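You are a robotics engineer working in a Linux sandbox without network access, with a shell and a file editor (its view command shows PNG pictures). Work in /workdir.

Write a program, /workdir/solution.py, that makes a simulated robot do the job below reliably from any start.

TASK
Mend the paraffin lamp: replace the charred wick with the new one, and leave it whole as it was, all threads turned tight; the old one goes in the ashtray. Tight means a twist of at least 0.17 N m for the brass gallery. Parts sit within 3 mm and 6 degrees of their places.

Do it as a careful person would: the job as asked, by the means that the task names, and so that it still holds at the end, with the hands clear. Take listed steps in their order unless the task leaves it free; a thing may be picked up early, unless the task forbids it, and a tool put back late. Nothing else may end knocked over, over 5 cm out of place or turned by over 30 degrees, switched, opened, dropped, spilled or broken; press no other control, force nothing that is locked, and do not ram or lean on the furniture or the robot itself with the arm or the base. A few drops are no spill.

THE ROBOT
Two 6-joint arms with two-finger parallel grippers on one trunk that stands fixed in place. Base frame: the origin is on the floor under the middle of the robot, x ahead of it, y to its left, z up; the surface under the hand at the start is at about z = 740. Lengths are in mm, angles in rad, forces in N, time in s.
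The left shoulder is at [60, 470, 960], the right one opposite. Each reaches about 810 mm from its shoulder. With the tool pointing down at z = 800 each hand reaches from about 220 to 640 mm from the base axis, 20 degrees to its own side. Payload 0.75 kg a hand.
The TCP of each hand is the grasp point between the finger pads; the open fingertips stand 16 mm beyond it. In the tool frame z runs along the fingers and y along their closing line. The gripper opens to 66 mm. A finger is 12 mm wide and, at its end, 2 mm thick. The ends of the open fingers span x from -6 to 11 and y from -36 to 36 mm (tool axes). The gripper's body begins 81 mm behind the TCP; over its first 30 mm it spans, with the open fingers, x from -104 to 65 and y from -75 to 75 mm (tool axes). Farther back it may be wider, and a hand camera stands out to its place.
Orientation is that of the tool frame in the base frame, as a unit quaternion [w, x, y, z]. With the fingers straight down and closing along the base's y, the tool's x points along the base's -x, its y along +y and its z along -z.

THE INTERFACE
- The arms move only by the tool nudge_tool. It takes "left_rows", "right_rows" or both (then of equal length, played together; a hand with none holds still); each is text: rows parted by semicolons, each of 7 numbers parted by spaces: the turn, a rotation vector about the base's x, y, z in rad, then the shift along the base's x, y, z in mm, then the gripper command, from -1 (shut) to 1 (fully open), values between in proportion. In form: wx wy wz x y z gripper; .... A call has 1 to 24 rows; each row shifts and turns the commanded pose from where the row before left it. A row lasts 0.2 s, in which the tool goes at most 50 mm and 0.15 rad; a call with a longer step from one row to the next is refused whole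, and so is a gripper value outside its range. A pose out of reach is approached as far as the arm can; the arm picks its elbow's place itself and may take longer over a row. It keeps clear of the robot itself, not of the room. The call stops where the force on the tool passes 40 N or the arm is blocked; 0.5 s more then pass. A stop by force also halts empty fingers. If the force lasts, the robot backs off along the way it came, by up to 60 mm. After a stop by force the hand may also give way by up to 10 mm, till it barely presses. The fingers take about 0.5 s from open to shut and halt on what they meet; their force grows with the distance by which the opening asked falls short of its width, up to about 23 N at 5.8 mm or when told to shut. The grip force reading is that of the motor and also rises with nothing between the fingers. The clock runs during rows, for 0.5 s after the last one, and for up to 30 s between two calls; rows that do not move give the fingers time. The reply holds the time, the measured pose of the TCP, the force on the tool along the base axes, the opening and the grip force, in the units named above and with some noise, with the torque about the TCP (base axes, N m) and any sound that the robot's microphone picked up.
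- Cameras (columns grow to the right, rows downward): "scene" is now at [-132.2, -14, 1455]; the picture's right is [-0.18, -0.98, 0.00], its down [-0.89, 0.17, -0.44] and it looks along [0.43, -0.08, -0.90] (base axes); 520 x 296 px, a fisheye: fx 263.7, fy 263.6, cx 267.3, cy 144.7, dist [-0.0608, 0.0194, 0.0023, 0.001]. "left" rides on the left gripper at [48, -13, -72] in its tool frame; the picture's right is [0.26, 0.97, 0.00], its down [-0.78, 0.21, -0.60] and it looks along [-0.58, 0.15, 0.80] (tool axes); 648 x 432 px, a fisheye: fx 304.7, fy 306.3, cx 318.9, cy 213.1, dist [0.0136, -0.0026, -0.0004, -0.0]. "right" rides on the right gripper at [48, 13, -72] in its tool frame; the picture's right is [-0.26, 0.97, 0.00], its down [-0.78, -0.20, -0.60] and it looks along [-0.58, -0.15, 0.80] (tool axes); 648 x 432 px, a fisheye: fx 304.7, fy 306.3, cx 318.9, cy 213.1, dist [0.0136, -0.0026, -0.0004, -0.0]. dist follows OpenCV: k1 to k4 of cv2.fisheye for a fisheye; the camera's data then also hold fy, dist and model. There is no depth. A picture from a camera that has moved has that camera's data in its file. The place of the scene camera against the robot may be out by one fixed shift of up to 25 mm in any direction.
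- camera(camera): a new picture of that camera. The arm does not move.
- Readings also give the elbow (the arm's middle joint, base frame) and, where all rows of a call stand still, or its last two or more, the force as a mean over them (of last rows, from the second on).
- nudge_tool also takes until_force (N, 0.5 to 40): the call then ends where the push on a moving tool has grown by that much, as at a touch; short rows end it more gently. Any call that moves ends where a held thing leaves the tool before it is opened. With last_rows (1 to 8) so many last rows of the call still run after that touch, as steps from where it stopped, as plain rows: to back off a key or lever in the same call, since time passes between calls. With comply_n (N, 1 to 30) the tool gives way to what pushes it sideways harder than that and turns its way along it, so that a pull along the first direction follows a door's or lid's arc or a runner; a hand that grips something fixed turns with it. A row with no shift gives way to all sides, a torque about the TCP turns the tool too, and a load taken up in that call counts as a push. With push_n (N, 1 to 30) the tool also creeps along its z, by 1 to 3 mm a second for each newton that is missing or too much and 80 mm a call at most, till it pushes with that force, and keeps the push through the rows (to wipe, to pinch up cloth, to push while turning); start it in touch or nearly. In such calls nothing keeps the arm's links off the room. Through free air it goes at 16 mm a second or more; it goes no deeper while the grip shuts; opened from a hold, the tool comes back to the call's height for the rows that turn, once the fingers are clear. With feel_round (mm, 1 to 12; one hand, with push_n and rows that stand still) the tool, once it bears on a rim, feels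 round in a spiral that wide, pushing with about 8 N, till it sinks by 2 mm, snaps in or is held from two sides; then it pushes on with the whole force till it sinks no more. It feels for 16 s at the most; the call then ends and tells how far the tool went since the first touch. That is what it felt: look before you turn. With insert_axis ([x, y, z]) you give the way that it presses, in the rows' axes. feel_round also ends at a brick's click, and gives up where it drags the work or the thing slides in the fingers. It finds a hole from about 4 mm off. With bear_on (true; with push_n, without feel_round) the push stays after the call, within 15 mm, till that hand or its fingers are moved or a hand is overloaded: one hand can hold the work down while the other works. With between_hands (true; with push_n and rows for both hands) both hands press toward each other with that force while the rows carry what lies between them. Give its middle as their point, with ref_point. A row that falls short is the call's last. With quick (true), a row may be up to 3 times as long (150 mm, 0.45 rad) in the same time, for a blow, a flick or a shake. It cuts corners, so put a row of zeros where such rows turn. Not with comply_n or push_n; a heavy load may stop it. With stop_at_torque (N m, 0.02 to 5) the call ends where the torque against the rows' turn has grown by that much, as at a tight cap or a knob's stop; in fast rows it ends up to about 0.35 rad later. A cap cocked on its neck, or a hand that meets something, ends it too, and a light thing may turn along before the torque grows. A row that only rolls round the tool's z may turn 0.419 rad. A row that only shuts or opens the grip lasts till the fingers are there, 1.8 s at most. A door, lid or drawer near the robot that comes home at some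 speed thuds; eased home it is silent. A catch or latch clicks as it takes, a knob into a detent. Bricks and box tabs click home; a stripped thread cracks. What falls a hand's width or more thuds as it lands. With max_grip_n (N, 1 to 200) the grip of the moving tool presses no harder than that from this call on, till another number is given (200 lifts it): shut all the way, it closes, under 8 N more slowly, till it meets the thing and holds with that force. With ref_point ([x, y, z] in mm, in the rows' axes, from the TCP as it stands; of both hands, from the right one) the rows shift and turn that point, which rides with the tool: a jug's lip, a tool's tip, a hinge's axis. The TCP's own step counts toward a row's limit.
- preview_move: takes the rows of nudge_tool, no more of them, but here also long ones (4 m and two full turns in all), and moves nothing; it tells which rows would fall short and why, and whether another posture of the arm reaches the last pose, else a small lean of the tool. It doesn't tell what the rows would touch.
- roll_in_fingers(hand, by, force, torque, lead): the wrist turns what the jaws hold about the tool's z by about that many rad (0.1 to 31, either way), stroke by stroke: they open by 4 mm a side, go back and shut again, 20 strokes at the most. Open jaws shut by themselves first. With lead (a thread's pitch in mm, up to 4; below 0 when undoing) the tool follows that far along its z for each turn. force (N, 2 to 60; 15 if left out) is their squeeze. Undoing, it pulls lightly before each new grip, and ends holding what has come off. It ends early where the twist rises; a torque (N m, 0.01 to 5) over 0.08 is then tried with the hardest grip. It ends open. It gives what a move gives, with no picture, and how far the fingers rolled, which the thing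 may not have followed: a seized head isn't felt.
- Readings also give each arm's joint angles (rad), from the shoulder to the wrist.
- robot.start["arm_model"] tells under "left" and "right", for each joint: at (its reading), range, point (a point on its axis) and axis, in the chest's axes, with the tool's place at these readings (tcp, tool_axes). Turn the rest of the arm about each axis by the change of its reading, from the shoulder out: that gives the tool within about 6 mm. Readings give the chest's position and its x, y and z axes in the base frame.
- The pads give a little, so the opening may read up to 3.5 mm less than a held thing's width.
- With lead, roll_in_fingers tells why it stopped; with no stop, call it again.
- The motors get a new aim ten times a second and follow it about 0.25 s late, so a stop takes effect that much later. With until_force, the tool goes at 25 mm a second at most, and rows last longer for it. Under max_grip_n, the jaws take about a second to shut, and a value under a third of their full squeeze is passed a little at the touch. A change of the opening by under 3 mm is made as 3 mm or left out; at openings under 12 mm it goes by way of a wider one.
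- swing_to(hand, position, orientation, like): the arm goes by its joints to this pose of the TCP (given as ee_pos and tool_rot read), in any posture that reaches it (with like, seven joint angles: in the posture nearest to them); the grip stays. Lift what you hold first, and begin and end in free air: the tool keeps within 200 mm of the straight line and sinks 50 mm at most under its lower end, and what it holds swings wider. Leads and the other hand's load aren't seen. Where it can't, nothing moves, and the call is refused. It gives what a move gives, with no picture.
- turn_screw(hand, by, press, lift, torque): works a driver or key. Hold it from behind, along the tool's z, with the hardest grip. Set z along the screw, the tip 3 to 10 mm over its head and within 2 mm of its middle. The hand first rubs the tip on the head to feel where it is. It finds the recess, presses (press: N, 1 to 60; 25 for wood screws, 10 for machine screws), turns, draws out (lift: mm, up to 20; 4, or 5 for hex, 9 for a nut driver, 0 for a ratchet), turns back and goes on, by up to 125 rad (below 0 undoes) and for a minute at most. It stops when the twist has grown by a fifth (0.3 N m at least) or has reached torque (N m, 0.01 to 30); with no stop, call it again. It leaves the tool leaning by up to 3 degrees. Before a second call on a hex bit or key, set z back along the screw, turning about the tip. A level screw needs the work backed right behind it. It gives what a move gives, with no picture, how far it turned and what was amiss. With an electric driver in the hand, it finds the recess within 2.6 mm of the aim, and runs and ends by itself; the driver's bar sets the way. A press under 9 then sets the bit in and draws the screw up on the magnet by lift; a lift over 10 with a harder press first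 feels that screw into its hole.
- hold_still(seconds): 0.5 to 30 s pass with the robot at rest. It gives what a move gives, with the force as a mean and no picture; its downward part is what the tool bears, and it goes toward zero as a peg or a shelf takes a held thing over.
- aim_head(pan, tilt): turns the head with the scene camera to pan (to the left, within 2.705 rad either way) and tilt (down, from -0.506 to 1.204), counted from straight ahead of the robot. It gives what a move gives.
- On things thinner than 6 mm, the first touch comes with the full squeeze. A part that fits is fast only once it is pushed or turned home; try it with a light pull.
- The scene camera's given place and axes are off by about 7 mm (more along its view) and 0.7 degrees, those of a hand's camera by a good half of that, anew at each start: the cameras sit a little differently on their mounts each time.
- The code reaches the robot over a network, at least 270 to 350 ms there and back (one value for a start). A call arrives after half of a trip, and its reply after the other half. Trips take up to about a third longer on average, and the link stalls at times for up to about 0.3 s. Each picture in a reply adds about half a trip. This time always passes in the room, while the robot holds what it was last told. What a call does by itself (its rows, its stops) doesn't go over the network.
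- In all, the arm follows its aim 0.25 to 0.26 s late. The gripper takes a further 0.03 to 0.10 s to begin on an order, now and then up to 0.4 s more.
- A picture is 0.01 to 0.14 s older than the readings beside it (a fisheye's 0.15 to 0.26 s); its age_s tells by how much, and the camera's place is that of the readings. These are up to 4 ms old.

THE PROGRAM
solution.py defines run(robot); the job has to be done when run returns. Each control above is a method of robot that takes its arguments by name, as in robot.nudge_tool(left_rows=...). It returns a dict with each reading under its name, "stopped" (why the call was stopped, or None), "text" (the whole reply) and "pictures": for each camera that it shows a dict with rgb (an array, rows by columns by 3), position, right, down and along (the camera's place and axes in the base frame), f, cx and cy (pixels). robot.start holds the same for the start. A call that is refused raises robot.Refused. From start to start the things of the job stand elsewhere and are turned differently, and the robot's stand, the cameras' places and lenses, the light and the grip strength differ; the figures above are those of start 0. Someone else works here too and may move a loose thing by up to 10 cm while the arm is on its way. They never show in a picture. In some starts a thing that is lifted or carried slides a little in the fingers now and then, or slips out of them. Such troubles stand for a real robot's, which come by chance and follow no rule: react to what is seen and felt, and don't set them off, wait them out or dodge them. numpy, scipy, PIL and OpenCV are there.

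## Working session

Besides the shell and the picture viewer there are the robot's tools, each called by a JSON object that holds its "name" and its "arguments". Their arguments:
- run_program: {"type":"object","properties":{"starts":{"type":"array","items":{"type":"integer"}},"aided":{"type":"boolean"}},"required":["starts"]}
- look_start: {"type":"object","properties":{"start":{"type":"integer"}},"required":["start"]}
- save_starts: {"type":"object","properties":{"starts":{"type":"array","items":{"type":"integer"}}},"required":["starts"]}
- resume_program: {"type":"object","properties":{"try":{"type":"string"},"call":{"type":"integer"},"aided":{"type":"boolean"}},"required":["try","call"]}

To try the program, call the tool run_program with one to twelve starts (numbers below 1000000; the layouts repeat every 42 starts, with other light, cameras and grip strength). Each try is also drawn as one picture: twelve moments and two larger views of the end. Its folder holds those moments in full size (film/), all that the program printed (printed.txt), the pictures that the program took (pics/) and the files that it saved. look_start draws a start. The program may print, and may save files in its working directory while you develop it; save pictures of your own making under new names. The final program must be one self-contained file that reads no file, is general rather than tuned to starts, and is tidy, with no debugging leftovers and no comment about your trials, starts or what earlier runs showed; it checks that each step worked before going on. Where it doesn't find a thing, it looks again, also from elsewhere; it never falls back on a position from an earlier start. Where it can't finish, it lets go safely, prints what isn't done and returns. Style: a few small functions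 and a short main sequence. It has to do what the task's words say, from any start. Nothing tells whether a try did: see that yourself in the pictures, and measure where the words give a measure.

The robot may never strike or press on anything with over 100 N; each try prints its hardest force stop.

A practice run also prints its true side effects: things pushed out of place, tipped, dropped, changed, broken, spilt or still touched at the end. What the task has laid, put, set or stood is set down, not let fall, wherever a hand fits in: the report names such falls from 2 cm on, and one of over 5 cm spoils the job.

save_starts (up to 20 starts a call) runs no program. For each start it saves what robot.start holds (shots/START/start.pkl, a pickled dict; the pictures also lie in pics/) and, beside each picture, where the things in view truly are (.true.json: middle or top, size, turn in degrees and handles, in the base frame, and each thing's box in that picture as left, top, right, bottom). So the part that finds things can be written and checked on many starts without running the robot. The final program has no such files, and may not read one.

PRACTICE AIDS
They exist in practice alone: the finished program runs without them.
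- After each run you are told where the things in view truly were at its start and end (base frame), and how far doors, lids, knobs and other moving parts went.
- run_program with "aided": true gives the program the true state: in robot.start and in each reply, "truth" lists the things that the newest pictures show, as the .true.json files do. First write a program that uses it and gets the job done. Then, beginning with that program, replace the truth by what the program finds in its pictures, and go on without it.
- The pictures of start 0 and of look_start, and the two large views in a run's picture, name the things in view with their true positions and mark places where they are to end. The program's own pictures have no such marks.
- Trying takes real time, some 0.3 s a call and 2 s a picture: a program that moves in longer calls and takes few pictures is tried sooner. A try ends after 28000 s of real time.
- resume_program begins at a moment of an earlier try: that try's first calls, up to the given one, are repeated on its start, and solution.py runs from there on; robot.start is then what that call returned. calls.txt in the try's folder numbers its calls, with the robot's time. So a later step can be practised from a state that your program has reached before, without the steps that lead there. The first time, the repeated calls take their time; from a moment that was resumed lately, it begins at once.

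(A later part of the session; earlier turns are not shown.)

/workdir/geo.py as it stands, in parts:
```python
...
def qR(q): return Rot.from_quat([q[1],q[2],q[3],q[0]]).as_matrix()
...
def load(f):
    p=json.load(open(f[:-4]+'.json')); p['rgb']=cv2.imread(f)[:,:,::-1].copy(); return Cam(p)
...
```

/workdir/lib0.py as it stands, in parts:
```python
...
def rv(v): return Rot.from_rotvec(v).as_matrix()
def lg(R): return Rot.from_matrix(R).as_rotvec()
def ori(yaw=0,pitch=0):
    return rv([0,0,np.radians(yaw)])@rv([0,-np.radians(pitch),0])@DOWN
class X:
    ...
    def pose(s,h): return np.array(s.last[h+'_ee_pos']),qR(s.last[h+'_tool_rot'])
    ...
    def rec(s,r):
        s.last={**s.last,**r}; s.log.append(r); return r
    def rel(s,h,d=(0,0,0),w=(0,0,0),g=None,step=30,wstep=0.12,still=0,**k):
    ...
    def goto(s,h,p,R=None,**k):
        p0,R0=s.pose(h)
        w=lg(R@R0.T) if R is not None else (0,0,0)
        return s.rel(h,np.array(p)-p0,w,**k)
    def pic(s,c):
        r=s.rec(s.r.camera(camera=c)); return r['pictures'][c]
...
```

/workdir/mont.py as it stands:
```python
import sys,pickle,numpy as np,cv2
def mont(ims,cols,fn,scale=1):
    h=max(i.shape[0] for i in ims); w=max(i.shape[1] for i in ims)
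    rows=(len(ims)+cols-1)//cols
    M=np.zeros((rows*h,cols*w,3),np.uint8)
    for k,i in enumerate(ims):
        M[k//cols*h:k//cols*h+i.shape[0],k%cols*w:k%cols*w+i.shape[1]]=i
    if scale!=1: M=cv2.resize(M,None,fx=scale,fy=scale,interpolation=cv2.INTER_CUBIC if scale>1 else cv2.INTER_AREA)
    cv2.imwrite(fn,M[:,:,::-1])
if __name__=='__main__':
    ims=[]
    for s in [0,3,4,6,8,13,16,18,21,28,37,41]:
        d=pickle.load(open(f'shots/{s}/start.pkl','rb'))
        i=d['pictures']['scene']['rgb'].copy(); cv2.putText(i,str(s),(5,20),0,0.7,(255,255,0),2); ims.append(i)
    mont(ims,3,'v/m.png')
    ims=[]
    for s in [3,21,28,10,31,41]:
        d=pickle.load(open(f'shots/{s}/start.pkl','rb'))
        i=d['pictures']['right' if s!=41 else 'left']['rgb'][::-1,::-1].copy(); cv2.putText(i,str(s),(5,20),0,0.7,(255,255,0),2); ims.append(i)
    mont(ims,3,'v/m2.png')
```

View /workdir/v/a.png

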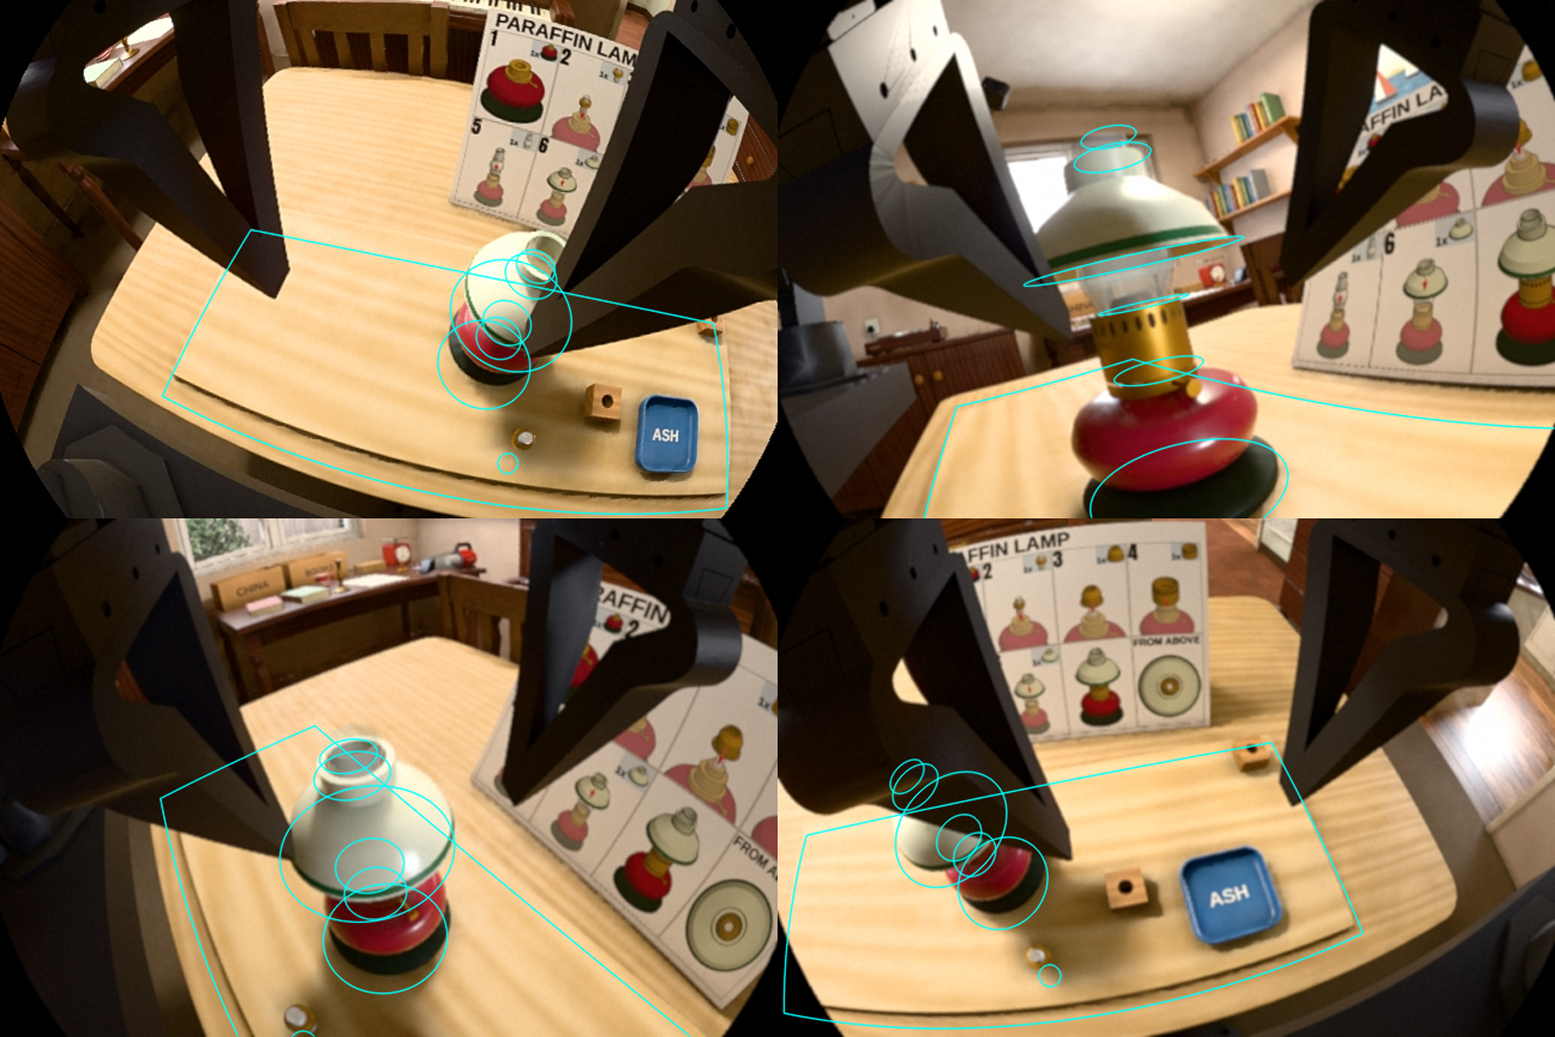

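```bash
cd /workdir; cat > e2.py <<'E'
def run(robot):
    x=X(robot); rng=np.random.default_rng(1)
    h='left'
    cp,cR=x.pose(h)
    out=[]
    def to(p,R=None,tag='',**k):
        nonlocal cp,cR
        R=cR if R is None else R
        r=x.rel(h,np.array(p)-cp,lg(R@cR.T),**k); cp=np.array(p,float); cR=R
        out.append((tag,cp,cR,r)); 
        if 'out of reach' in r['text'] or r['stopped']: print(tag,'REACH',r['stopped'])
    x.goto('right',(330,-400,1050))
    to((400,300,1050)); to((400,300,900),ori(-40,0))
    for ax in range(3):
        for sg in (1,-1,-1,1):
            for i in range(5):
                d=np.zeros(3); d[ax]=2*sg
                to(cp+d,tag=f'ax{ax}')
    for i in range(20):
        to(cp+rng.normal(0,6,3),tag='rnd')
    for i in range(3):
        out.append(('hold',cp,cR,x.rec(robot.hold_still(seconds=2))))
    for i in range(20):
        to(cp+rng.normal(0,1,3),rv(rng.normal(0,.02,3))@cR,tag='rndw')
    to((380,300,1020))
    pics=[]
    for (p,yaw,pit) in [((380,300,1020),-40,0),((380,300,1020),-80,0),((380,300,1020),0,0),((330,200,1020),-40,0),((300,130,1000),-20,0),((300,130,1000),-60,0),
                        ((420,130,1000),-43,0),((420,130,1000),-43,15),((420,130,1000),0,0),((420,130,1000),-90,0),((400,150,1040),-43,10),((380,300,1000),-90,10),((380,300,920),-90,10),((380,300,850),-90,10),((380,300,850),-90,30),((380,300,850),-60,0),((300,400,900),-60,0),((300,400,900),0,0),((300,400,900),-120,0),((300,300,1000),-40,0),((300,50,1000),-60,10),((300,20,900),-60,20),((300,20,850),-20,0)]:
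        to(p,ori(yaw,pit),tag='view',still=2)
        pics.append((dict(x.last),x.pic(h)))
    pickle.dump((robot.start,out,pics),open('d.pkl','wb'))
E
cat lib0.py e2.py > solution.py
```

```text
(no output)
```

{"name": "run_program", "arguments": {"starts": [0,5,12], "aided": true}}

```text
start 0: the program ran to its end; ended at 195 s after 153 calls; force stops 0; side effects: none; picture: runs/006_start0/film.png
truly, at the start (base frame, mm): wick middle [300.0, 82.0, 769.0], turned 95.0 degrees; glass chimney middle [420.0, 130.0, 903.0], turned -90.0 degrees; opal shade middle [420.0, 130.0, 915.0], turned -90.0 degrees; brass gallery middle [420.0, 130.0, 843.0], turned -90.0 degrees; dish top [330.0, -130.0, 753.0], turned -90.0 degrees; ashtray middle [330.0, -130.0, 758.0], turned -90.0 degrees; lamp font middle [420.0, 130.0, 795.0], turned -90.0 degrees; lamp board middle [400.0, 130.0, 756.0], turned -90.0 degrees
truly, at the end (base frame, mm): wick middle [300.0, 82.0, 769.0], turned 95.0 degrees; burner cone middle [420.0, 130.0, 854.0], turned -90.0 degrees; glass chimney middle [420.0, 130.0, 903.0], turned -90.0 degrees; opal shade middle [420.0, 130.0, 915.0], turned -90.0 degrees; brass gallery middle [420.0, 130.0, 843.0], turned -90.0 degrees; dish top [330.0, -130.0, 753.0], turned -90.0 degrees; lamp font middle [420.0, 130.0, 795.0], turned -90.0 degrees; lamp board middle [400.0, 130.0, 756.0], turned -90.0 degrees; ashtray middle [330.0, -130.0, 758.0], turned -90.0 degrees; lamp leaflet middle [702.0, 14.0, 873.0], turned -95.0 degrees

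start 5: the program ran to its end; ended at 192 s after 153 calls; force stops 0; side effects: none; picture: runs/006_start5/film.png
truly, at the start (base frame, mm): wick middle [269.0, -44.0, 769.0], turned -33.0 degrees; glass chimney middle [420.0, 130.0, 903.0], turned -90.0 degrees; opal shade middle [420.0, 130.0, 915.0], turned -90.0 degrees; brass gallery middle [420.0, 130.0, 843.0], turned -90.0 degrees; dish top [330.0, -130.0, 753.0], turned -90.0 degrees; ashtray middle [330.0, -130.0, 758.0], turned -90.0 degrees; lamp font middle [420.0, 130.0, 795.0], turned -90.0 degrees; lamp board middle [400.0, 130.0, 756.0], turned -90.0 degrees
truly, at the end (base frame, mm): wick middle [269.0, -44.0, 769.0], turned -33.0 degrees; burner cone middle [420.0, 130.0, 854.0], turned -90.0 degrees; glass chimney middle [420.0, 130.0, 903.0], turned -90.0 degrees; opal shade middle [420.0, 130.0, 915.0], turned -90.0 degrees; brass gallery middle [420.0, 130.0, 843.0], turned -90.0 degrees; dish top [330.0, -130.0, 753.0], turned -90.0 degrees; lamp font middle [420.0, 130.0, 795.0], turned -90.0 degrees; lamp board middle [400.0, 130.0, 756.0], turned -90.0 degrees; ashtray middle [330.0, -130.0, 758.0], turned -90.0 degrees; lamp leaflet middle [691.0, 54.0, 873.0], turned -95.0 degrees

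start 12: the program ran to its end; ended at 193 s after 153 calls; force stops 0; side effects: none; picture: runs/006_start12/film.png
truly, at the start (base frame, mm): wick middle [283.0, -29.0, 769.0], turned -37.0 degrees; glass chimney middle [420.0, 130.0, 903.0], turned -90.0 degrees; opal shade middle [420.0, 130.0, 915.0], turned -90.0 degrees; brass gallery middle [420.0, 130.0, 843.0], turned -90.0 degrees; dish top [330.0, -130.0, 753.0], turned -90.0 degrees; ashtray middle [330.0, -130.0, 758.0], turned -90.0 degrees; lamp font middle [420.0, 130.0, 795.0], turned -90.0 degrees; lamp board middle [400.0, 130.0, 756.0], turned -90.0 degrees
truly, at the end (base frame, mm): wick middle [283.0, -29.0, 769.0], turned -37.0 degrees; burner cone middle [420.0, 130.0, 854.0], turned -90.0 degrees; glass chimney middle [420.0, 130.0, 903.0], turned -90.0 degrees; opal shade middle [420.0, 130.0, 915.0], turned -90.0 degrees; brass gallery middle [420.0, 130.0, 843.0], turned -90.0 degrees; dish top [330.0, -130.0, 753.0], turned -90.0 degrees; lamp font middle [420.0, 130.0, 795.0], turned -90.0 degrees; lamp board middle [400.0, 130.0, 756.0], turned -90.0 degrees; ashtray middle [330.0, -130.0, 758.0], turned -90.0 degrees; lamp leaflet middle [722.0, 29.0, 873.0], turned -75.0 degrees
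```

```bash
cd /workdir; cat runs/006_start0/printed.txt; cat >> geo.py <<'E'
class Arm:
    def __init__(s,m):
        k=[0,1,3,4,5,6]
        s.at=np.array(m['at'])[k]; s.P=np.array(m['point'])[k]+[0,0,960.]; s.A=np.array(m['axis'])[k]; s.A/=np.linalg.norm(s.A,axis=1)[:,None]
        s.tcp=np.array(m['tcp'])+[0,0,960.]; u,_,vt=np.linalg.svd(np.array(m['tool_axes']).T); s.R0=u@vt
    def fk(s,q,jac=False):
        R=np.eye(3); t=np.zeros(3); ax=[];pt=[]
        for i in range(6):
            a=R@s.A[i]; p=R@s.P[i]+t; ax.append(a); pt.append(p)
            D=rv(a*(q[i]-s.at[i])); R=D@R; t=D@(t-p)+p
        p=R@s.tcp+t
        if jac: 
            ax=np.array(ax); pt=np.array(pt)
            return p,R@s.R0,np.concatenate([np.cross(ax,p-pt),ax],1).T,ax,pt
        return p,R@s.R0
    def ik(s,p,R,q):
        q=np.array(q,float)
        for _ in range(30):
            p0,R0,J,_,_=s.fk(q,True); e=np.r_[p-p0,lg(R@R0.T)]
            q+=np.linalg.solve(J,e)
            if np.abs(e).max()<1e-6:break
        return q
def qq(r,h='left'): return np.array(r[h+'_joint angles'])[[0,1,3,4,5,6]]
E
cat > t2.py <<'E'
from geo import *
st,out,pics=pickle.load(open('runs/006_start0/d.pkl','rb'))
A=Arm(st['arm_model']['left'])
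np.set_printoptions(precision=1)
for i,(tag,cp,cR,r) in enumerate(out):
    q=qq(r); p,R=A.fk(q); pr=np.array(r['left_ee_pos']); Rr=qR(r['left_tool_rot'])
    qc=A.ik(cp,cR,q)
    if i<22 or 42<=i<72 or i>=82 and i<92 or tag=='view':print(tag,cp,'err',pr-cp,np.degrees(lg(Rr@cR.T)),'fk',p-pr,'dq',(q-qc)*1000,'F',r['left_ft_force'])
E
python3 t2.py
```

```text
 [ 400.  300. 1050.] err [-2.6 -0.2  3.4] [-0.2 -0.5  0.2] fk [-0.3 -0.3 -0.3] dq [  4.2 -14.3   8.    0.8  -2.7   6.9] F [-1.0, -0.7, 3.6]
 [400. 300. 900.] err [-2.4 -1.9  6.5] [-0.7  0.5  0. ] fk [-0.1 -0.2 -0.1] dq [  0.3 -12.1  -6.6  16.1  21.4  -7.9] F [1.2, -2.5, 3.5]
ax0 [402. 300. 900.] err [-4.1 -0.4  3.5] [-0.5  0.8 -0.2] fk [-0.2  0.3 -0.3] dq [ -2.3 -10.3   2.9  16.1  17.1 -12.6] F [-4.1, 0.8, 1.8]
ax0 [404. 300. 900.] err [-6.   0.6  1.1] [-0.3  1.1 -0.2] fk [-0.   0.   0.2] dq [ -2.  -10.4  10.4  16.1  13.8 -13.2] F [-9.2, 1.9, -0.1]
ax0 [406. 300. 900.] err [-6.6  1.3  0.1] [-0.3  1.2 -0.2] fk [ 0.  -0.1 -0. ] dq [ -2.7  -9.6  13.9  16.1  11.4 -14.9] F [-9.2, 3.6, -0.2]
ax0 [408. 300. 900.] err [-6.1  0.8 -0.4] [-0.3  1.1 -0.1] fk [0.1 0.  0.2] dq [ -2.4  -7.8  12.5  16.1  10.  -12.7] F [-8.2, 3.1, -0.8]
ax0 [410. 300. 900.] err [-6.1  0.3  0.2] [-0.3  1.1 -0.1] fk [-0.1  0.5 -0.2] dq [ -2.2  -8.   12.1  16.1  11.6 -11.4] F [-8.6, 2.6, -0.4]
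ax0 [408. 300. 900.] err [-3.7  0.2  0.3] [-0.5  1.  -0.1] fk [-0.   0.1  0.2] dq [ -4.4  -2.8   2.5  17.1  14.  -13.7] F [0.5, -0.3, 0.9]
ax0 [406. 300. 900.] err [-1.8  0.2 -0.1] [-0.5  1.  -0.1] fk [0.2 0.1 0. ] dq [ -6.7   2.4  -3.1  17.1  12.4 -15.9] F [5.2, -2.6, 2.4]
ax0 [404. 300. 900.] err [-1.5  0.8 -1.9] [-0.4  1.2 -0.1] fk [-0.   0.4 -0.3] dq [ -9.    7.6  -2.6  17.1  11.8 -18.2] F [7.6, -3.0, -0.5]
ax0 [402. 300. 900.] err [-1.8  1.9 -4.3] [-0.3  1.6 -0.1] fk [0.5 0.2 0.3] dq [-11.3  12.7  -3.1  17.1  12.1 -20.6] F [10.2, -3.2, -1.9]
ax0 [400. 300. 900.] err [-1.3  2.7 -4.7] [-0.2  1.7 -0.1] fk [-0.   0.4 -0.1] dq [-13.7  13.9  -1.6  17.1  11.4 -22.9] F [10.9, -3.1, -1.3]
ax0 [398. 300. 900.] err [-1.5  3.3 -4. ] [-0.3  1.6 -0.2] fk [ 0. -0.  0.] dq [-14.   12.1  -2.1  17.1  13.7 -25.3] F [9.7, -2.9, -2.5]
ax0 [396. 300. 900.] err [-1.1  3.5 -3.7] [-0.3  1.6 -0.1] fk [-0.4 -0.1  0. ] dq [-14.4  10.2  -0.5  17.1  11.9 -26.6] F [10.3, -3.0, -1.7]
ax0 [394. 300. 900.] err [-1.   2.6 -3.8] [-0.2  1.4 -0.2] fk [ 0.   0.3 -0. ] dq [-13.8  12.4  -2.8  17.1  12.1 -25.1] F [10.0, -3.3, -0.6]
ax0 [392. 300. 900.] err [-1.3  2.7 -3.5] [-0.3  1.6 -0.2] fk [-0.2  0.6 -0.1] dq [-14.3  10.5  -1.1  17.1  13.3 -25.5] F [9.6, -4.4, -2.2]
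ax0 [390. 300. 900.] err [-1.2  2.9 -4.4] [-0.3  1.6 -0.2] fk [ 0.1 -0.4  0.1] dq [-12.7  12.7  -1.4  17.1   9.5 -26.9] F [9.6, -4.5, -2.0]
ax0 [392. 300. 900.] err [-3.3  2.9 -4.4] [-0.3  1.6 -0.2] fk [-0.2 -0.2 -0.1] dq [-10.3   7.5   6.9  17.1   7.3 -24.5] F [5.7, -2.2, -2.1]
ax0 [394. 300. 900.] err [-6.   3.2 -4.3] [-0.1  1.7 -0.2] fk [-0.2 -0.2 -0.2] dq [ -7.8   2.4  14.2  17.1   9.1 -22.1] F [-1.4, 0.2, -3.7]
ax0 [396. 300. 900.] err [-6.3  2.6 -2.9] [-0.2  1.4 -0.2] fk [ 0.   0.3 -0.3] dq [ -7.4  -2.8  16.5  17.1   6.9 -19.6] F [-6.1, 2.7, -2.5]
ax0 [398. 300. 900.] err [-6.5  1.9 -1.1] [-0.4  1.2 -0.2] fk [-0.1  0.2 -0.3] dq [ -5.   -7.9  16.9  17.1   7.7 -17.3] F [-7.7, 3.4, -0.6]
ax0 [400. 300. 900.] err [-6.5  1.4 -0.2] [-0.5  1.  -0.2] fk [-0.4 -0.2  0.2] dq [ -2.7 -12.1  17.4  17.1   7.4 -15.9] F [-8.9, 3.8, -0.3]
ax2 [400. 300. 902.] err [-4.3 -0.4 -2.5] [-0.4  1.4 -0.1] fk [ 0.3  0.2 -0.3] dq [ -2.7   5.    3.5  17.1  10.2 -12.9] F [2.4, -2.6, -2.5]
ax2 [400. 300. 904.] err [-5.1  0.4 -4.6] [-0.2  1.7 -0.1] fk [-0.1 -0.  -0.4] dq [ -2.7   8.1   7.6  17.1   9.  -14.9] F [1.5, -2.0, -2.1]
ax2 [400. 300. 906.] err [-5.6  0.8 -6.4] [-0.2  1.9 -0.1] fk [ 0.1 -0.3  0.4] dq [ -2.7   9.2   9.8  17.1   6.8 -14.9] F [1.9, -1.8, -4.6]
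ax2 [400. 300. 908.] err [-6.7  1.  -8.2] [-0.1  2.1 -0.1] fk [-0.1  0.1  0.3] dq [ -2.7  12.2  13.   17.1   7.6 -14.9] F [-0.6, -0.8, -5.4]
ax2 [400. 300. 910.] err [-6.8  1.5 -9.5] [ 0.1  2.2 -0.1] fk [-0.5 -0.2 -0. ] dq [ -2.7  14.1  16.2  17.1   4.4 -14.9] F [0.1, -2.2, -6.1]
ax2 [400. 300. 908.] err [-5.7  0.8 -6.2] [-0.1  1.9 -0.1] fk [-0.1 -0.2 -0.1] dq [ -2.7  11.2   8.   17.1  10.6 -14.9] F [4.7, -3.9, -2.9]
ax2 [400. 300. 906.] err [-5.2  0.6 -4. ] [-0.2  1.9 -0.1] fk [-0.2 -0.2 -0.3] dq [ -2.7   8.2   4.8  17.1  14.8 -14.9] F [1.0, -2.5, -2.4]
ax2 [400. 300. 904.] err [-4.1  0.  -2.1] [-0.3  1.5 -0.1] fk [ 0.3  0.5 -0.2] dq [ -4.7   5.1   1.6  17.1  14.  -14.9] F [5.8, -3.2, -1.1]
ax2 [400. 300. 902.] err [-3.6  0.  -1. ] [-0.4  1.2 -0.1] fk [ 0.1  0.3 -0.1] dq [ -4.7   2.    1.5  17.1  13.2 -14.9] F [6.2, -4.9, 0.9]
ax2 [400. 300. 900.] err [-3.2 -0.2  0.5] [-0.5  1.  -0.1] fk [ 0.   0.4 -0.1] dq [ -4.7  -1.1   0.4  17.1  14.4 -14.9] F [3.0, -2.9, 0.0]
ax2 [400. 300. 898.] err [-2.  -0.6  2.5] [-0.6  0.8 -0.1] fk [-0.2  0.3 -0.4] dq [ -4.7  -4.2  -1.7  17.1  13.6 -14.9] F [3.1, -2.0, 3.2]
ax2 [400. 300. 896.] err [-1.8 -0.7  3.6] [-0.8  0.5 -0.1] fk [ 0.2  0.1 -0.1] dq [ -4.7  -7.4  -2.7  17.1  12.8 -14.9] F [1.5, -1.3, 3.1]
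ax2 [400. 300. 894.] err [-1.8 -0.7  4.8] [-0.8  0.5 -0.1] fk [0.1 0.2 0.2] dq [ -4.7 -10.7  -3.6  17.1  16.  -14.9] F [0.6, -0.3, 3.3]
ax2 [400. 300. 892.] err [-2.1 -0.4  4.4] [-0.8  0.5 -0.1] fk [-0.   0.1  0.2] dq [ -4.7 -10.9  -1.5  17.1  15.2 -14.9] F [0.5, -0.9, 3.7]
ax2 [400. 300. 890.] err [-2.1 -0.5  4.2] [-0.8  0.5 -0.1] fk [ 0.1  0.1 -0.2] dq [ -4.7 -10.2  -0.4  17.1  12.3 -15.9] F [0.4, -0.8, 4.5]
ax2 [400. 300. 892.] err [-2.5 -0.3  2. ] [-0.6  0.6 -0.1] fk [-0.1  0.3 -0.3] dq [ -4.7  -6.9   3.5  17.1   8.2 -15.9] F [1.4, -0.5, 2.3]
ax2 [400. 300. 894.] err [-3.6  0.3 -0.2] [-0.5  0.9 -0.1] fk [-0.3  0.3 -0. ] dq [ -4.7  -3.7   6.4  17.1   9.  -15.9] F [-2.0, 0.7, 0.3]
ax2 [400. 300. 896.] err [-4.8  0.8 -2.1] [-0.4  1.2 -0.1] fk [-0.   0.2 -0.1] dq [ -4.7  -0.4   9.3  17.1   7.8 -15.9] F [-0.9, -0.6, -0.7]
ax2 [400. 300. 898.] err [-5.6  1.4 -3.8] [-0.3  1.6 -0.1] fk [-0.5  0.2 -0.4] dq [ -4.7   2.8  12.3  17.1   8.6 -15.9] F [-3.4, 1.2, -3.4]
ax2 [400. 300. 900.] err [-6.8  1.8 -5.7] [-0.2  1.9 -0.1] fk [-0.2  0.3 -0.2] dq [ -4.7   5.9  14.4  17.1   9.4 -15.9] F [-2.1, 0.3, -4.1]
rnd [402.1 304.9 902. ] err [-6.9  2.5 -6.8] [-0.1  2.1  0. ] fk [-0.1  0.3  0.2] dq [ -6.6   7.9  14.1  17.1  10.7 -14.9] F [-1.0, 0.0, -5.0]
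rnd [394.3 310.4 904.7] err [-3.3 -0.6 -3.7] [-0.3  1.6 -0.1] fk [-0.1  0.3 -0.1] dq [ -3.6  11.4  -1.4  17.1  13.7 -13.8] F [9.6, -5.2, -2.2]
rnd [391.  313.8 906.8] err [-3.2 -0.6 -2.9] [-0.4  1.4 -0.1] fk [ 0.1  0.7 -0.2] dq [ -4.8   8.6   0.2  17.1  11.9 -14. ] F [7.9, -4.8, -1.7]
rnd [392.8 314.  910.1] err [-6.5  0.7 -5.9] [-0.2  1.9 -0.1] fk [ 0.  -0.1  0.3] dq [ -2.3   7.2  11.8  17.1   8.7 -13.6] F [0.4, -2.0, -4.2]
rnd [388.4 313.  907.2] err [-2.2  1.8 -3.2] [-0.3  1.6 -0.1] fk [-0.  -0.1  0.2] dq [ -9.9  10.2  -2.4  17.1  14.9 -19.1] F [9.1, -3.7, -1.2]
rnd [392.  313.3 905.5] err [-5.8  1.6 -1.7] [-0.3  1.6 -0.1] fk [-0.3 -0.1 -0.1] dq [ -5.1  -1.7   9.5  17.1  15.  -16.3] F [-3.3, 0.1, -0.2]
rnd [387.3 311.7 905.5] err [-1.8  2.8 -2.8] [-0.3  1.5 -0.1] fk [0.4 0.3 0.2] dq [-14.4   8.7  -1.9  17.1  13.8 -23.7] F [9.8, -2.3, -1.5]
rnd [385.6 319.5 911.6] err [-2.6 -1.6 -3.9] [-0.5  1.4 -0.1] fk [-0.2  0.3 -0.1] dq [ -2.   11.3  -0.2  17.1   7.6 -12.2] F [8.9, -5.1, -2.6]
rnd [369.4 308.2 910.5] err [-1.2  1.3 -1.8] [-0.3  1.5 -0.4] fk [-0.4 -0.  -0.3] dq [-11.    9.8  -4.7  19.1  15.6 -26.2] F [8.6, -3.5, -0.9]
rnd [366.8 309.4 911.8] err [-1.5  1.4 -2.3] [-0.3  1.5 -0.2] fk [-0.  -0.   0.1] dq [-11.1   9.2  -3.5  19.1  14.  -26.3] F [10.2, -3.9, -1.1]
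hold [393.3 279.8 909.3] err [-3.7  4.   0.4] [-0.4  1.1 -0.2] fk [-0.8  0.1 -0.1] dq [-12.6  -8.5  11.4  19.   12.9 -25.8] F [-5.1, 3.9, 0.6]
hold [393.3 279.8 909.3] err [-3.4  3.7  0.7] [-0.4  1.1 -0.2] fk [-0.6  0.1 -0.6] dq [-12.6  -6.5   9.4  19.   12.9 -23.8] F [-6.0, 5.0, 0.3]
hold [393.3 279.8 909.3] err [-3.1  3.5  0.9] [-0.6  1.1 -0.2] fk [-0.3 -0.  -0.3] dq [-12.6  -6.5   7.4  19.   12.9 -23.8] F [-4.6, 4.1, 0.0]
rndw [393.4 280.  908.4] err [-2.5 -0.1  1.6] [-0.5  0.8  0.1] fk [ 0.1 -0.2 -0. ] dq [-3.9 -3.5 -0.8 16.1 12.1 -7.8] F [0.4, -0.7, 1.9]
rndw [393.6 280.8 906.7] err [-5.6  1.4 -0. ] [-0.6  0.9  0.1] fk [-0.4  0.1 -0.5] dq [ -5.  -10.7  18.   19.2   3.1 -12.1] F [-8.9, 2.6, -0.7]
rndw [392.8 281.5 907. ] err [-4.   4.1 -0.1] [-0.6  1.3  0.7] fk [0.  0.1 0.2] dq [-14.4  -8.9  12.7  20.8   8.9 -12.7] F [-3.5, 2.1, 0.3]
rndw [392.7 281.1 907.7] err [-0.8  2.4 -2.9] [-0.6  1.5  0.6] fk [ 0.2  0.  -0.1] dq [-15.8   8.4  -0.7  23.7   7.4 -15.1] F [8.7, -4.2, -1.0]
rndw [393.6 281.8 907.1] err [-2.5  2.4 -2.4] [-0.6  1.1 -0.1] fk [-0.  -0.1  0.4] dq [-10.8   0.6   6.6  18.7   5.1 -19.1] F [1.9, -1.4, -1.0]
rndw [394.4 282.  907. ] err [-5.3  1.3  0.1] [-0.4  1.1  0.1] fk [-0.3  0.4  0.4] dq [-3.6 -9.7 12.5 14.7 10.7 -9.7] F [-8.5, 2.8, -0.6]
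rndw [394.3 282.1 905.6] err [-2.8  1.5  1.5] [-0.7  1.1 -0.2] fk [ 0.3 -0.1  0.1] dq [ -9.9  -4.6   0.8  20.9  14.4 -23.2] F [-0.8, 1.0, 2.2]
view [ 380.  300. 1020.] err [ 1.7  1.  -3.4] [-0.5  1.4 -0.2] fk [-0.2 -0.1  0.1] dq [-13.4  16.6  -9.1  17.1  11.2 -19.5] F [10.1, -3.8, 2.0]
view [ 380.  300. 1020.] err [-0.9  1.7 -3.2] [-0.2  2.1  0.6] fk [-0.2  0.5 -0.6] dq [-13.6  16.6  -7.1  17.5  23.5  -4.7] F [-0.8, -0.5, -1.8]
view [ 380.  300. 1020.] err [ 1.4  1.9 -3. ] [0.  0.7 0. ] fk [ 0.3  0.4 -0.2] dq [-10.2   9.7  -1.2   4.6   2.3  -9.4] F [6.8, -3.3, 1.6]
view [ 330.  200. 1020.] err [-2.1  2.5 -1.1] [-0.   0.9  0.5] fk [ 0.4  0.4 -0.5] dq [-7.3 -3.1  9.5  9.9  4.2  0.5] F [-6.9, 6.9, -3.8]
view [ 300.  130. 1000.] err [-1.9  3.6 -1.2] [ 0.   0.2 -0. ] fk [-0.1 -0.1  0.3] dq [ -2.9 -12.4  20.5   4.5  -7.3  -6.1] F [-5.6, 9.9, -2.8]
view [ 300.  130. 1000.] err [-3.2  2.4 -1.2] [0.  0.9 0.2] fk [-0.3 -0.   0.3] dq [-3.1 -7.6 13.7 14.   1.6 -2.2] F [-6.8, 7.8, -2.5]
view [ 420.  130. 1000.] err [-1.3  1.6 -2.2] [-0.1  1.  -0.6] fk [-0.1  0.5  0.1] dq [ -6.8   0.2   6.8  13.9   5.8 -17.6] F [-11.3, 10.3, -3.3]
view [ 420.  130. 1000.] err [ 0.4 -0.1 -9.4] [ 0.5  1.3 -0.3] fk [-0.1  0.5 -0.2] dq [ -5.5  20.2  -1.9  11.9   6.2 -11.8] F [10.5, -9.0, 1.1]
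view [ 420.  130. 1000.] err [-2.7  0.9 -3. ] [ 0.1  0.2 -0.6] fk [ 0.  -0.3  0. ] dq [  2.3  -7.6  22.3   1.4 -11.9  -8.9] F [-10.5, 9.1, -4.3]
view [ 420.  130. 1000.] err [-2.6  0.6 -2.8] [0.2 1.8 0.2] fk [ 0.1 -0.2 -0.2] dq [-5.  11.2 -8.3 19.4 21.  -2.4] F [-6.0, 4.5, -0.9]
view [ 400.  150. 1040.] err [ 1.9 -0.7 -9.3] [ 0.2  1.4 -0.4] fk [-0.2 -0.1  0.4] dq [ -8.4  20.4  -1.8  16.8   0.6 -14.3] F [10.2, -9.6, 2.8]
view [ 380.  300. 1000.] err [ 0.5 -0.9 -4.5] [-0.1  2.3  0.1] fk [-0.   0.1 -0.1] dq [ -7.4  28.8 -18.3  15.4  27.5  -3.8] F [9.5, -4.6, -0.1]
view [380. 300. 920.] err [-1.3  0.4  3. ] [-0.4  1.3 -0. ] fk [-0.1 -0.2  0.1] dq [ -7.3   2.1 -13.3  14.2  31.2  -9.7] F [1.0, -0.7, 3.5]
view [380. 300. 850.] err [-1.9  0.7  3.5] [-0.4  1.1 -0.1] fk [ 0.1 -0.3  0.4] dq [ -7.3  -4.2  -9.4  13.7  32.9 -12.5] F [0.7, -0.7, 4.4]
view [380. 300. 850.] err [-0.3  0.2  3.3] [-0.2  0.7 -0.4] fk [-0.5  0.2 -0.5] dq [ -4.9  -0.9  -9.9 -10.1  26.9  10.5] F [1.8, -1.7, 3.5]
view [380. 300. 850.] err [-5.   4.   0.9] [-0.5  1.1 -0. ] fk [ 0.2 -0.2  0.6] dq [-13.5 -12.8  13.7  23.4  10.9 -26.8] F [-4.9, 3.1, 1.0]
view [300. 400. 900.] err [-2.8 -0.7  2.9] [-0.9  1.   0.3] fk [-0.1 -0.2  0.1] dq [ -8.1  -6.2  -5.4  21.5  24.5 -16.5] F [8.1, -3.8, -2.1]
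view [300. 400. 900.] err [-2.2  0.3  2. ] [-0.6  0.1 -0.2] fk [0.5 0.1 0.4] dq [ -7.6 -13.1   3.5  11.6   6.3 -17.7] F [5.6, -0.9, -0.5]
view [300. 400. 900.] err [-5.5  2.5  1.7] [0.1 1.8 0.7] fk [-0.2  0.1  0.3] dq [-10.4  -3.9  -3.7   9.7  39.2  -2.7] F [-4.5, 1.7, -0.8]
view [ 300.  300. 1000.] err [-4.2  3.  -0.3] [-0.3  0.8  0. ] fk [ 0.   0.3 -0.6] dq [-10.3 -10.4  13.5  14.    6.6 -13.4] F [-5.3, 5.2, -3.1]
view [ 300.   50. 1000.] err [-0.7  4.8 -4.2] [0.2 1.  0.5] fk [0.1 0.1 0.4] dq [-9.9 -7.  21.9 14.8 -3.7 -4.2] F [-5.9, 10.5, -3.1]
view [300.  20. 900.] err [1.3 2.7 0. ] [-0.4  0.5 -0.1] fk [0.1 0.2 0.1] dq [-11.   -6.9  11.6  21.6  -7.2 -22.9] F [1.9, -0.5, 3.5]
view [300.  20. 850.] err [-4.8  3.9 -2.9] [ 0.4  0.1 -0.9] fk [-0.2 -0.3  0.4] dq [  6.3 -12.   31.   -2.6 -14.1  -7.7] F [-6.2, 11.1, 1.0]
```

```bash
cd /workdir; cat > t3.py <<'E'
from geo import *
from mont import mont
st,out,pics=pickle.load(open('runs/006_start0/d.pkl','rb'))
ims=[]
for i in [0,4,6,7,11,12,13,14,21]:
    im=pics[i][1]['rgb'][::-1,::-1].copy(); cv2.putText(im,str(i),(5,20),0,.7,(0,255,255),2); ims.append(im)
mont(ims,3,'v/a.png',1)
T={}
for r,p in pics:
    for t in r['truth']['things'] if isinstance(r['truth'],dict) else r['truth']: T[t['name']]=t
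for t in T.values(): print(t)
E
python3 t3.py
```

```text
{'name': 'wick', 'centre': [300.0, 82.0, 769.0], 'size': [25.0, 25.0, 41.0], 'yaw': 95.0, 'tilt': 0, 'foot_top_z': [749.0, 790.0]}
{'name': 'glass chimney', 'centre': [420.0, 130.0, 903.0], 'size': [55.0, 55.0, 110.0], 'yaw': -90.0, 'tilt': 0, 'foot_top_z': [848.0, 958.0]}
{'name': 'opal shade', 'centre': [420.0, 130.0, 915.0], 'size': [120.0, 117.0, 60.0], 'yaw': -90.0, 'tilt': 0, 'foot_top_z': [885.0, 945.0]}
{'name': 'brass gallery', 'centre': [420.0, 130.0, 843.0], 'size': [50.0, 50.0, 37.0], 'yaw': -90.0, 'tilt': 0, 'foot_top_z': [825.0, 862.0]}
{'name': 'dish', 'top': [330.0, -130.0, 753.0], 'size': [94.0, 94.0], 'yaw': -90.0}
{'name': 'lamp font', 'centre': [420.0, 130.0, 795.0], 'size': [120.0, 120.0, 92.0], 'yaw': -90.0, 'tilt': 0, 'foot_top_z': [749.0, 841.0]}
{'name': 'lamp board', 'centre': [400.0, 130.0, 756.0], 'size': [800.0, 300.0, 33.0], 'yaw': -90.0, 'tilt': 0, 'foot_top_z': [740.0, 773.0]}
{'name': 'ashtray', 'centre': [330.0, -130.0, 758.0], 'size': [100.0, 100.0, 18.0], 'yaw': -90.0, 'tilt': 0, 'foot_top_z': [749.0, 767.0]}
{'name': 'lamp leaflet', 'centre': [702.0, 14.0, 873.0], 'size': [420.0, 193.0, 265.0], 'yaw': -95.0, 'tilt': 0, 'foot_top_z': [740.0, 1005.0]}
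{'name': 'burner cone', 'centre': [420.0, 130.0, 854.0], 'size': [38.0, 38.0, 27.0], 'yaw': -90.0, 'tilt': 0, 'foot_top_z': [841.0, 868.0]}
{'name': 'charred wick', 'centre': [420.0, 130.0, 840.0], 'size': [25.0, 25.0, 41.0], 'yaw': -90.0, 'tilt': 0, 'foot_top_z': [820.0, 861.0]}
```

View /workdir/v/a.png

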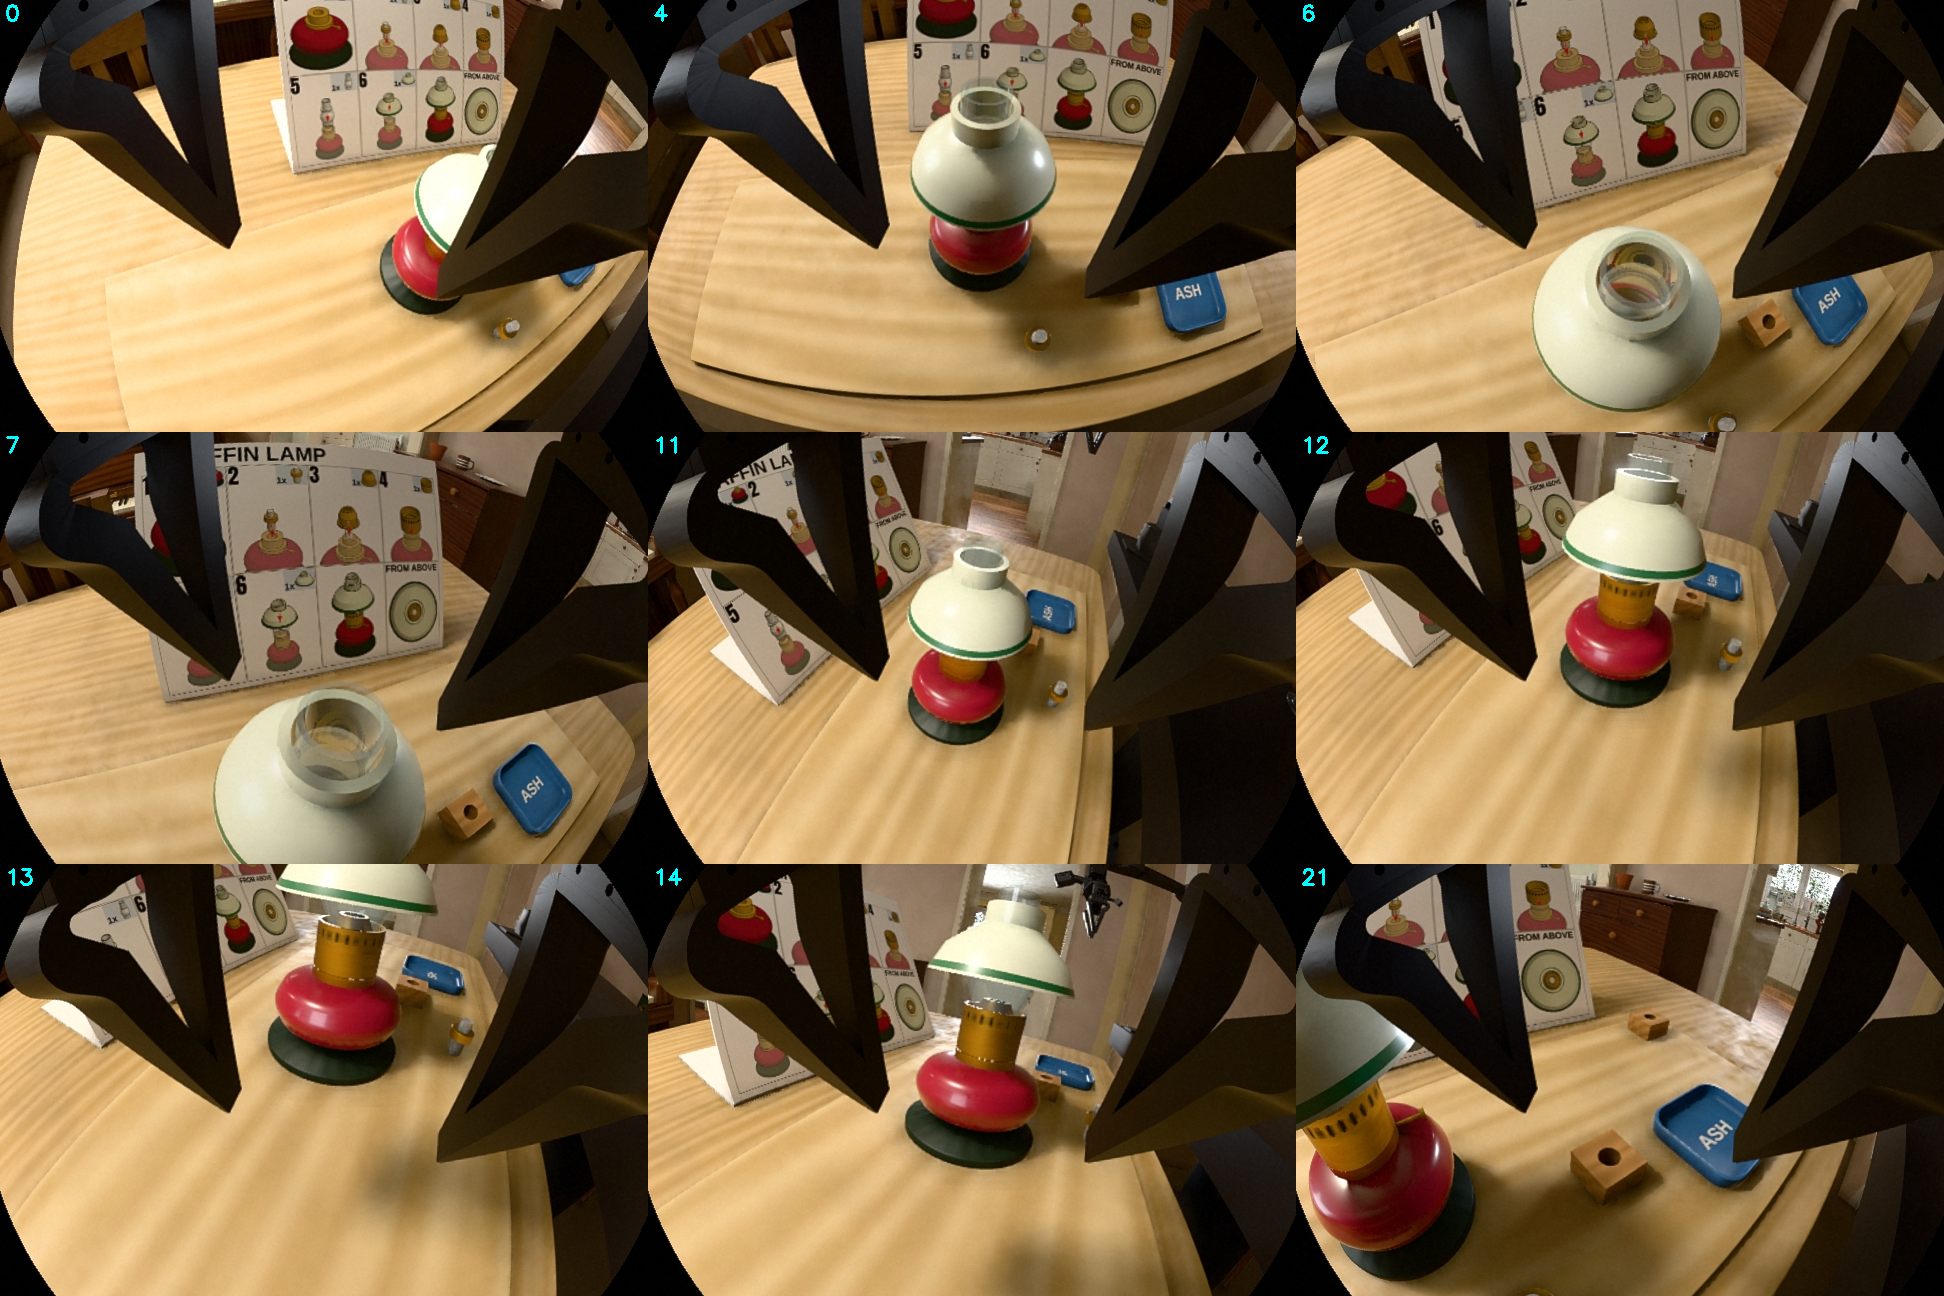

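```bash
cd /workdir; cat > t3.py <<'E'
from geo import *
from mont import mont
st,out,pics=pickle.load(open('runs/006_start0/d.pkl','rb'))
def crop(i,x,y,w,h,s):
    im=pics[i][1]['rgb'][::-1,::-1][y:y+h,x:x+w]; return cv2.resize(im,None,fx=s,fy=s,interpolation=cv2.INTER_CUBIC)
ims=[crop(14,240,10,210,300,3),crop(13,420,130,80,90,8),crop(6,220,210,220,220,3)]
mont(ims,3,'v/a.png',.9)
E
python3 t3.py
```

```text
(no output)
```

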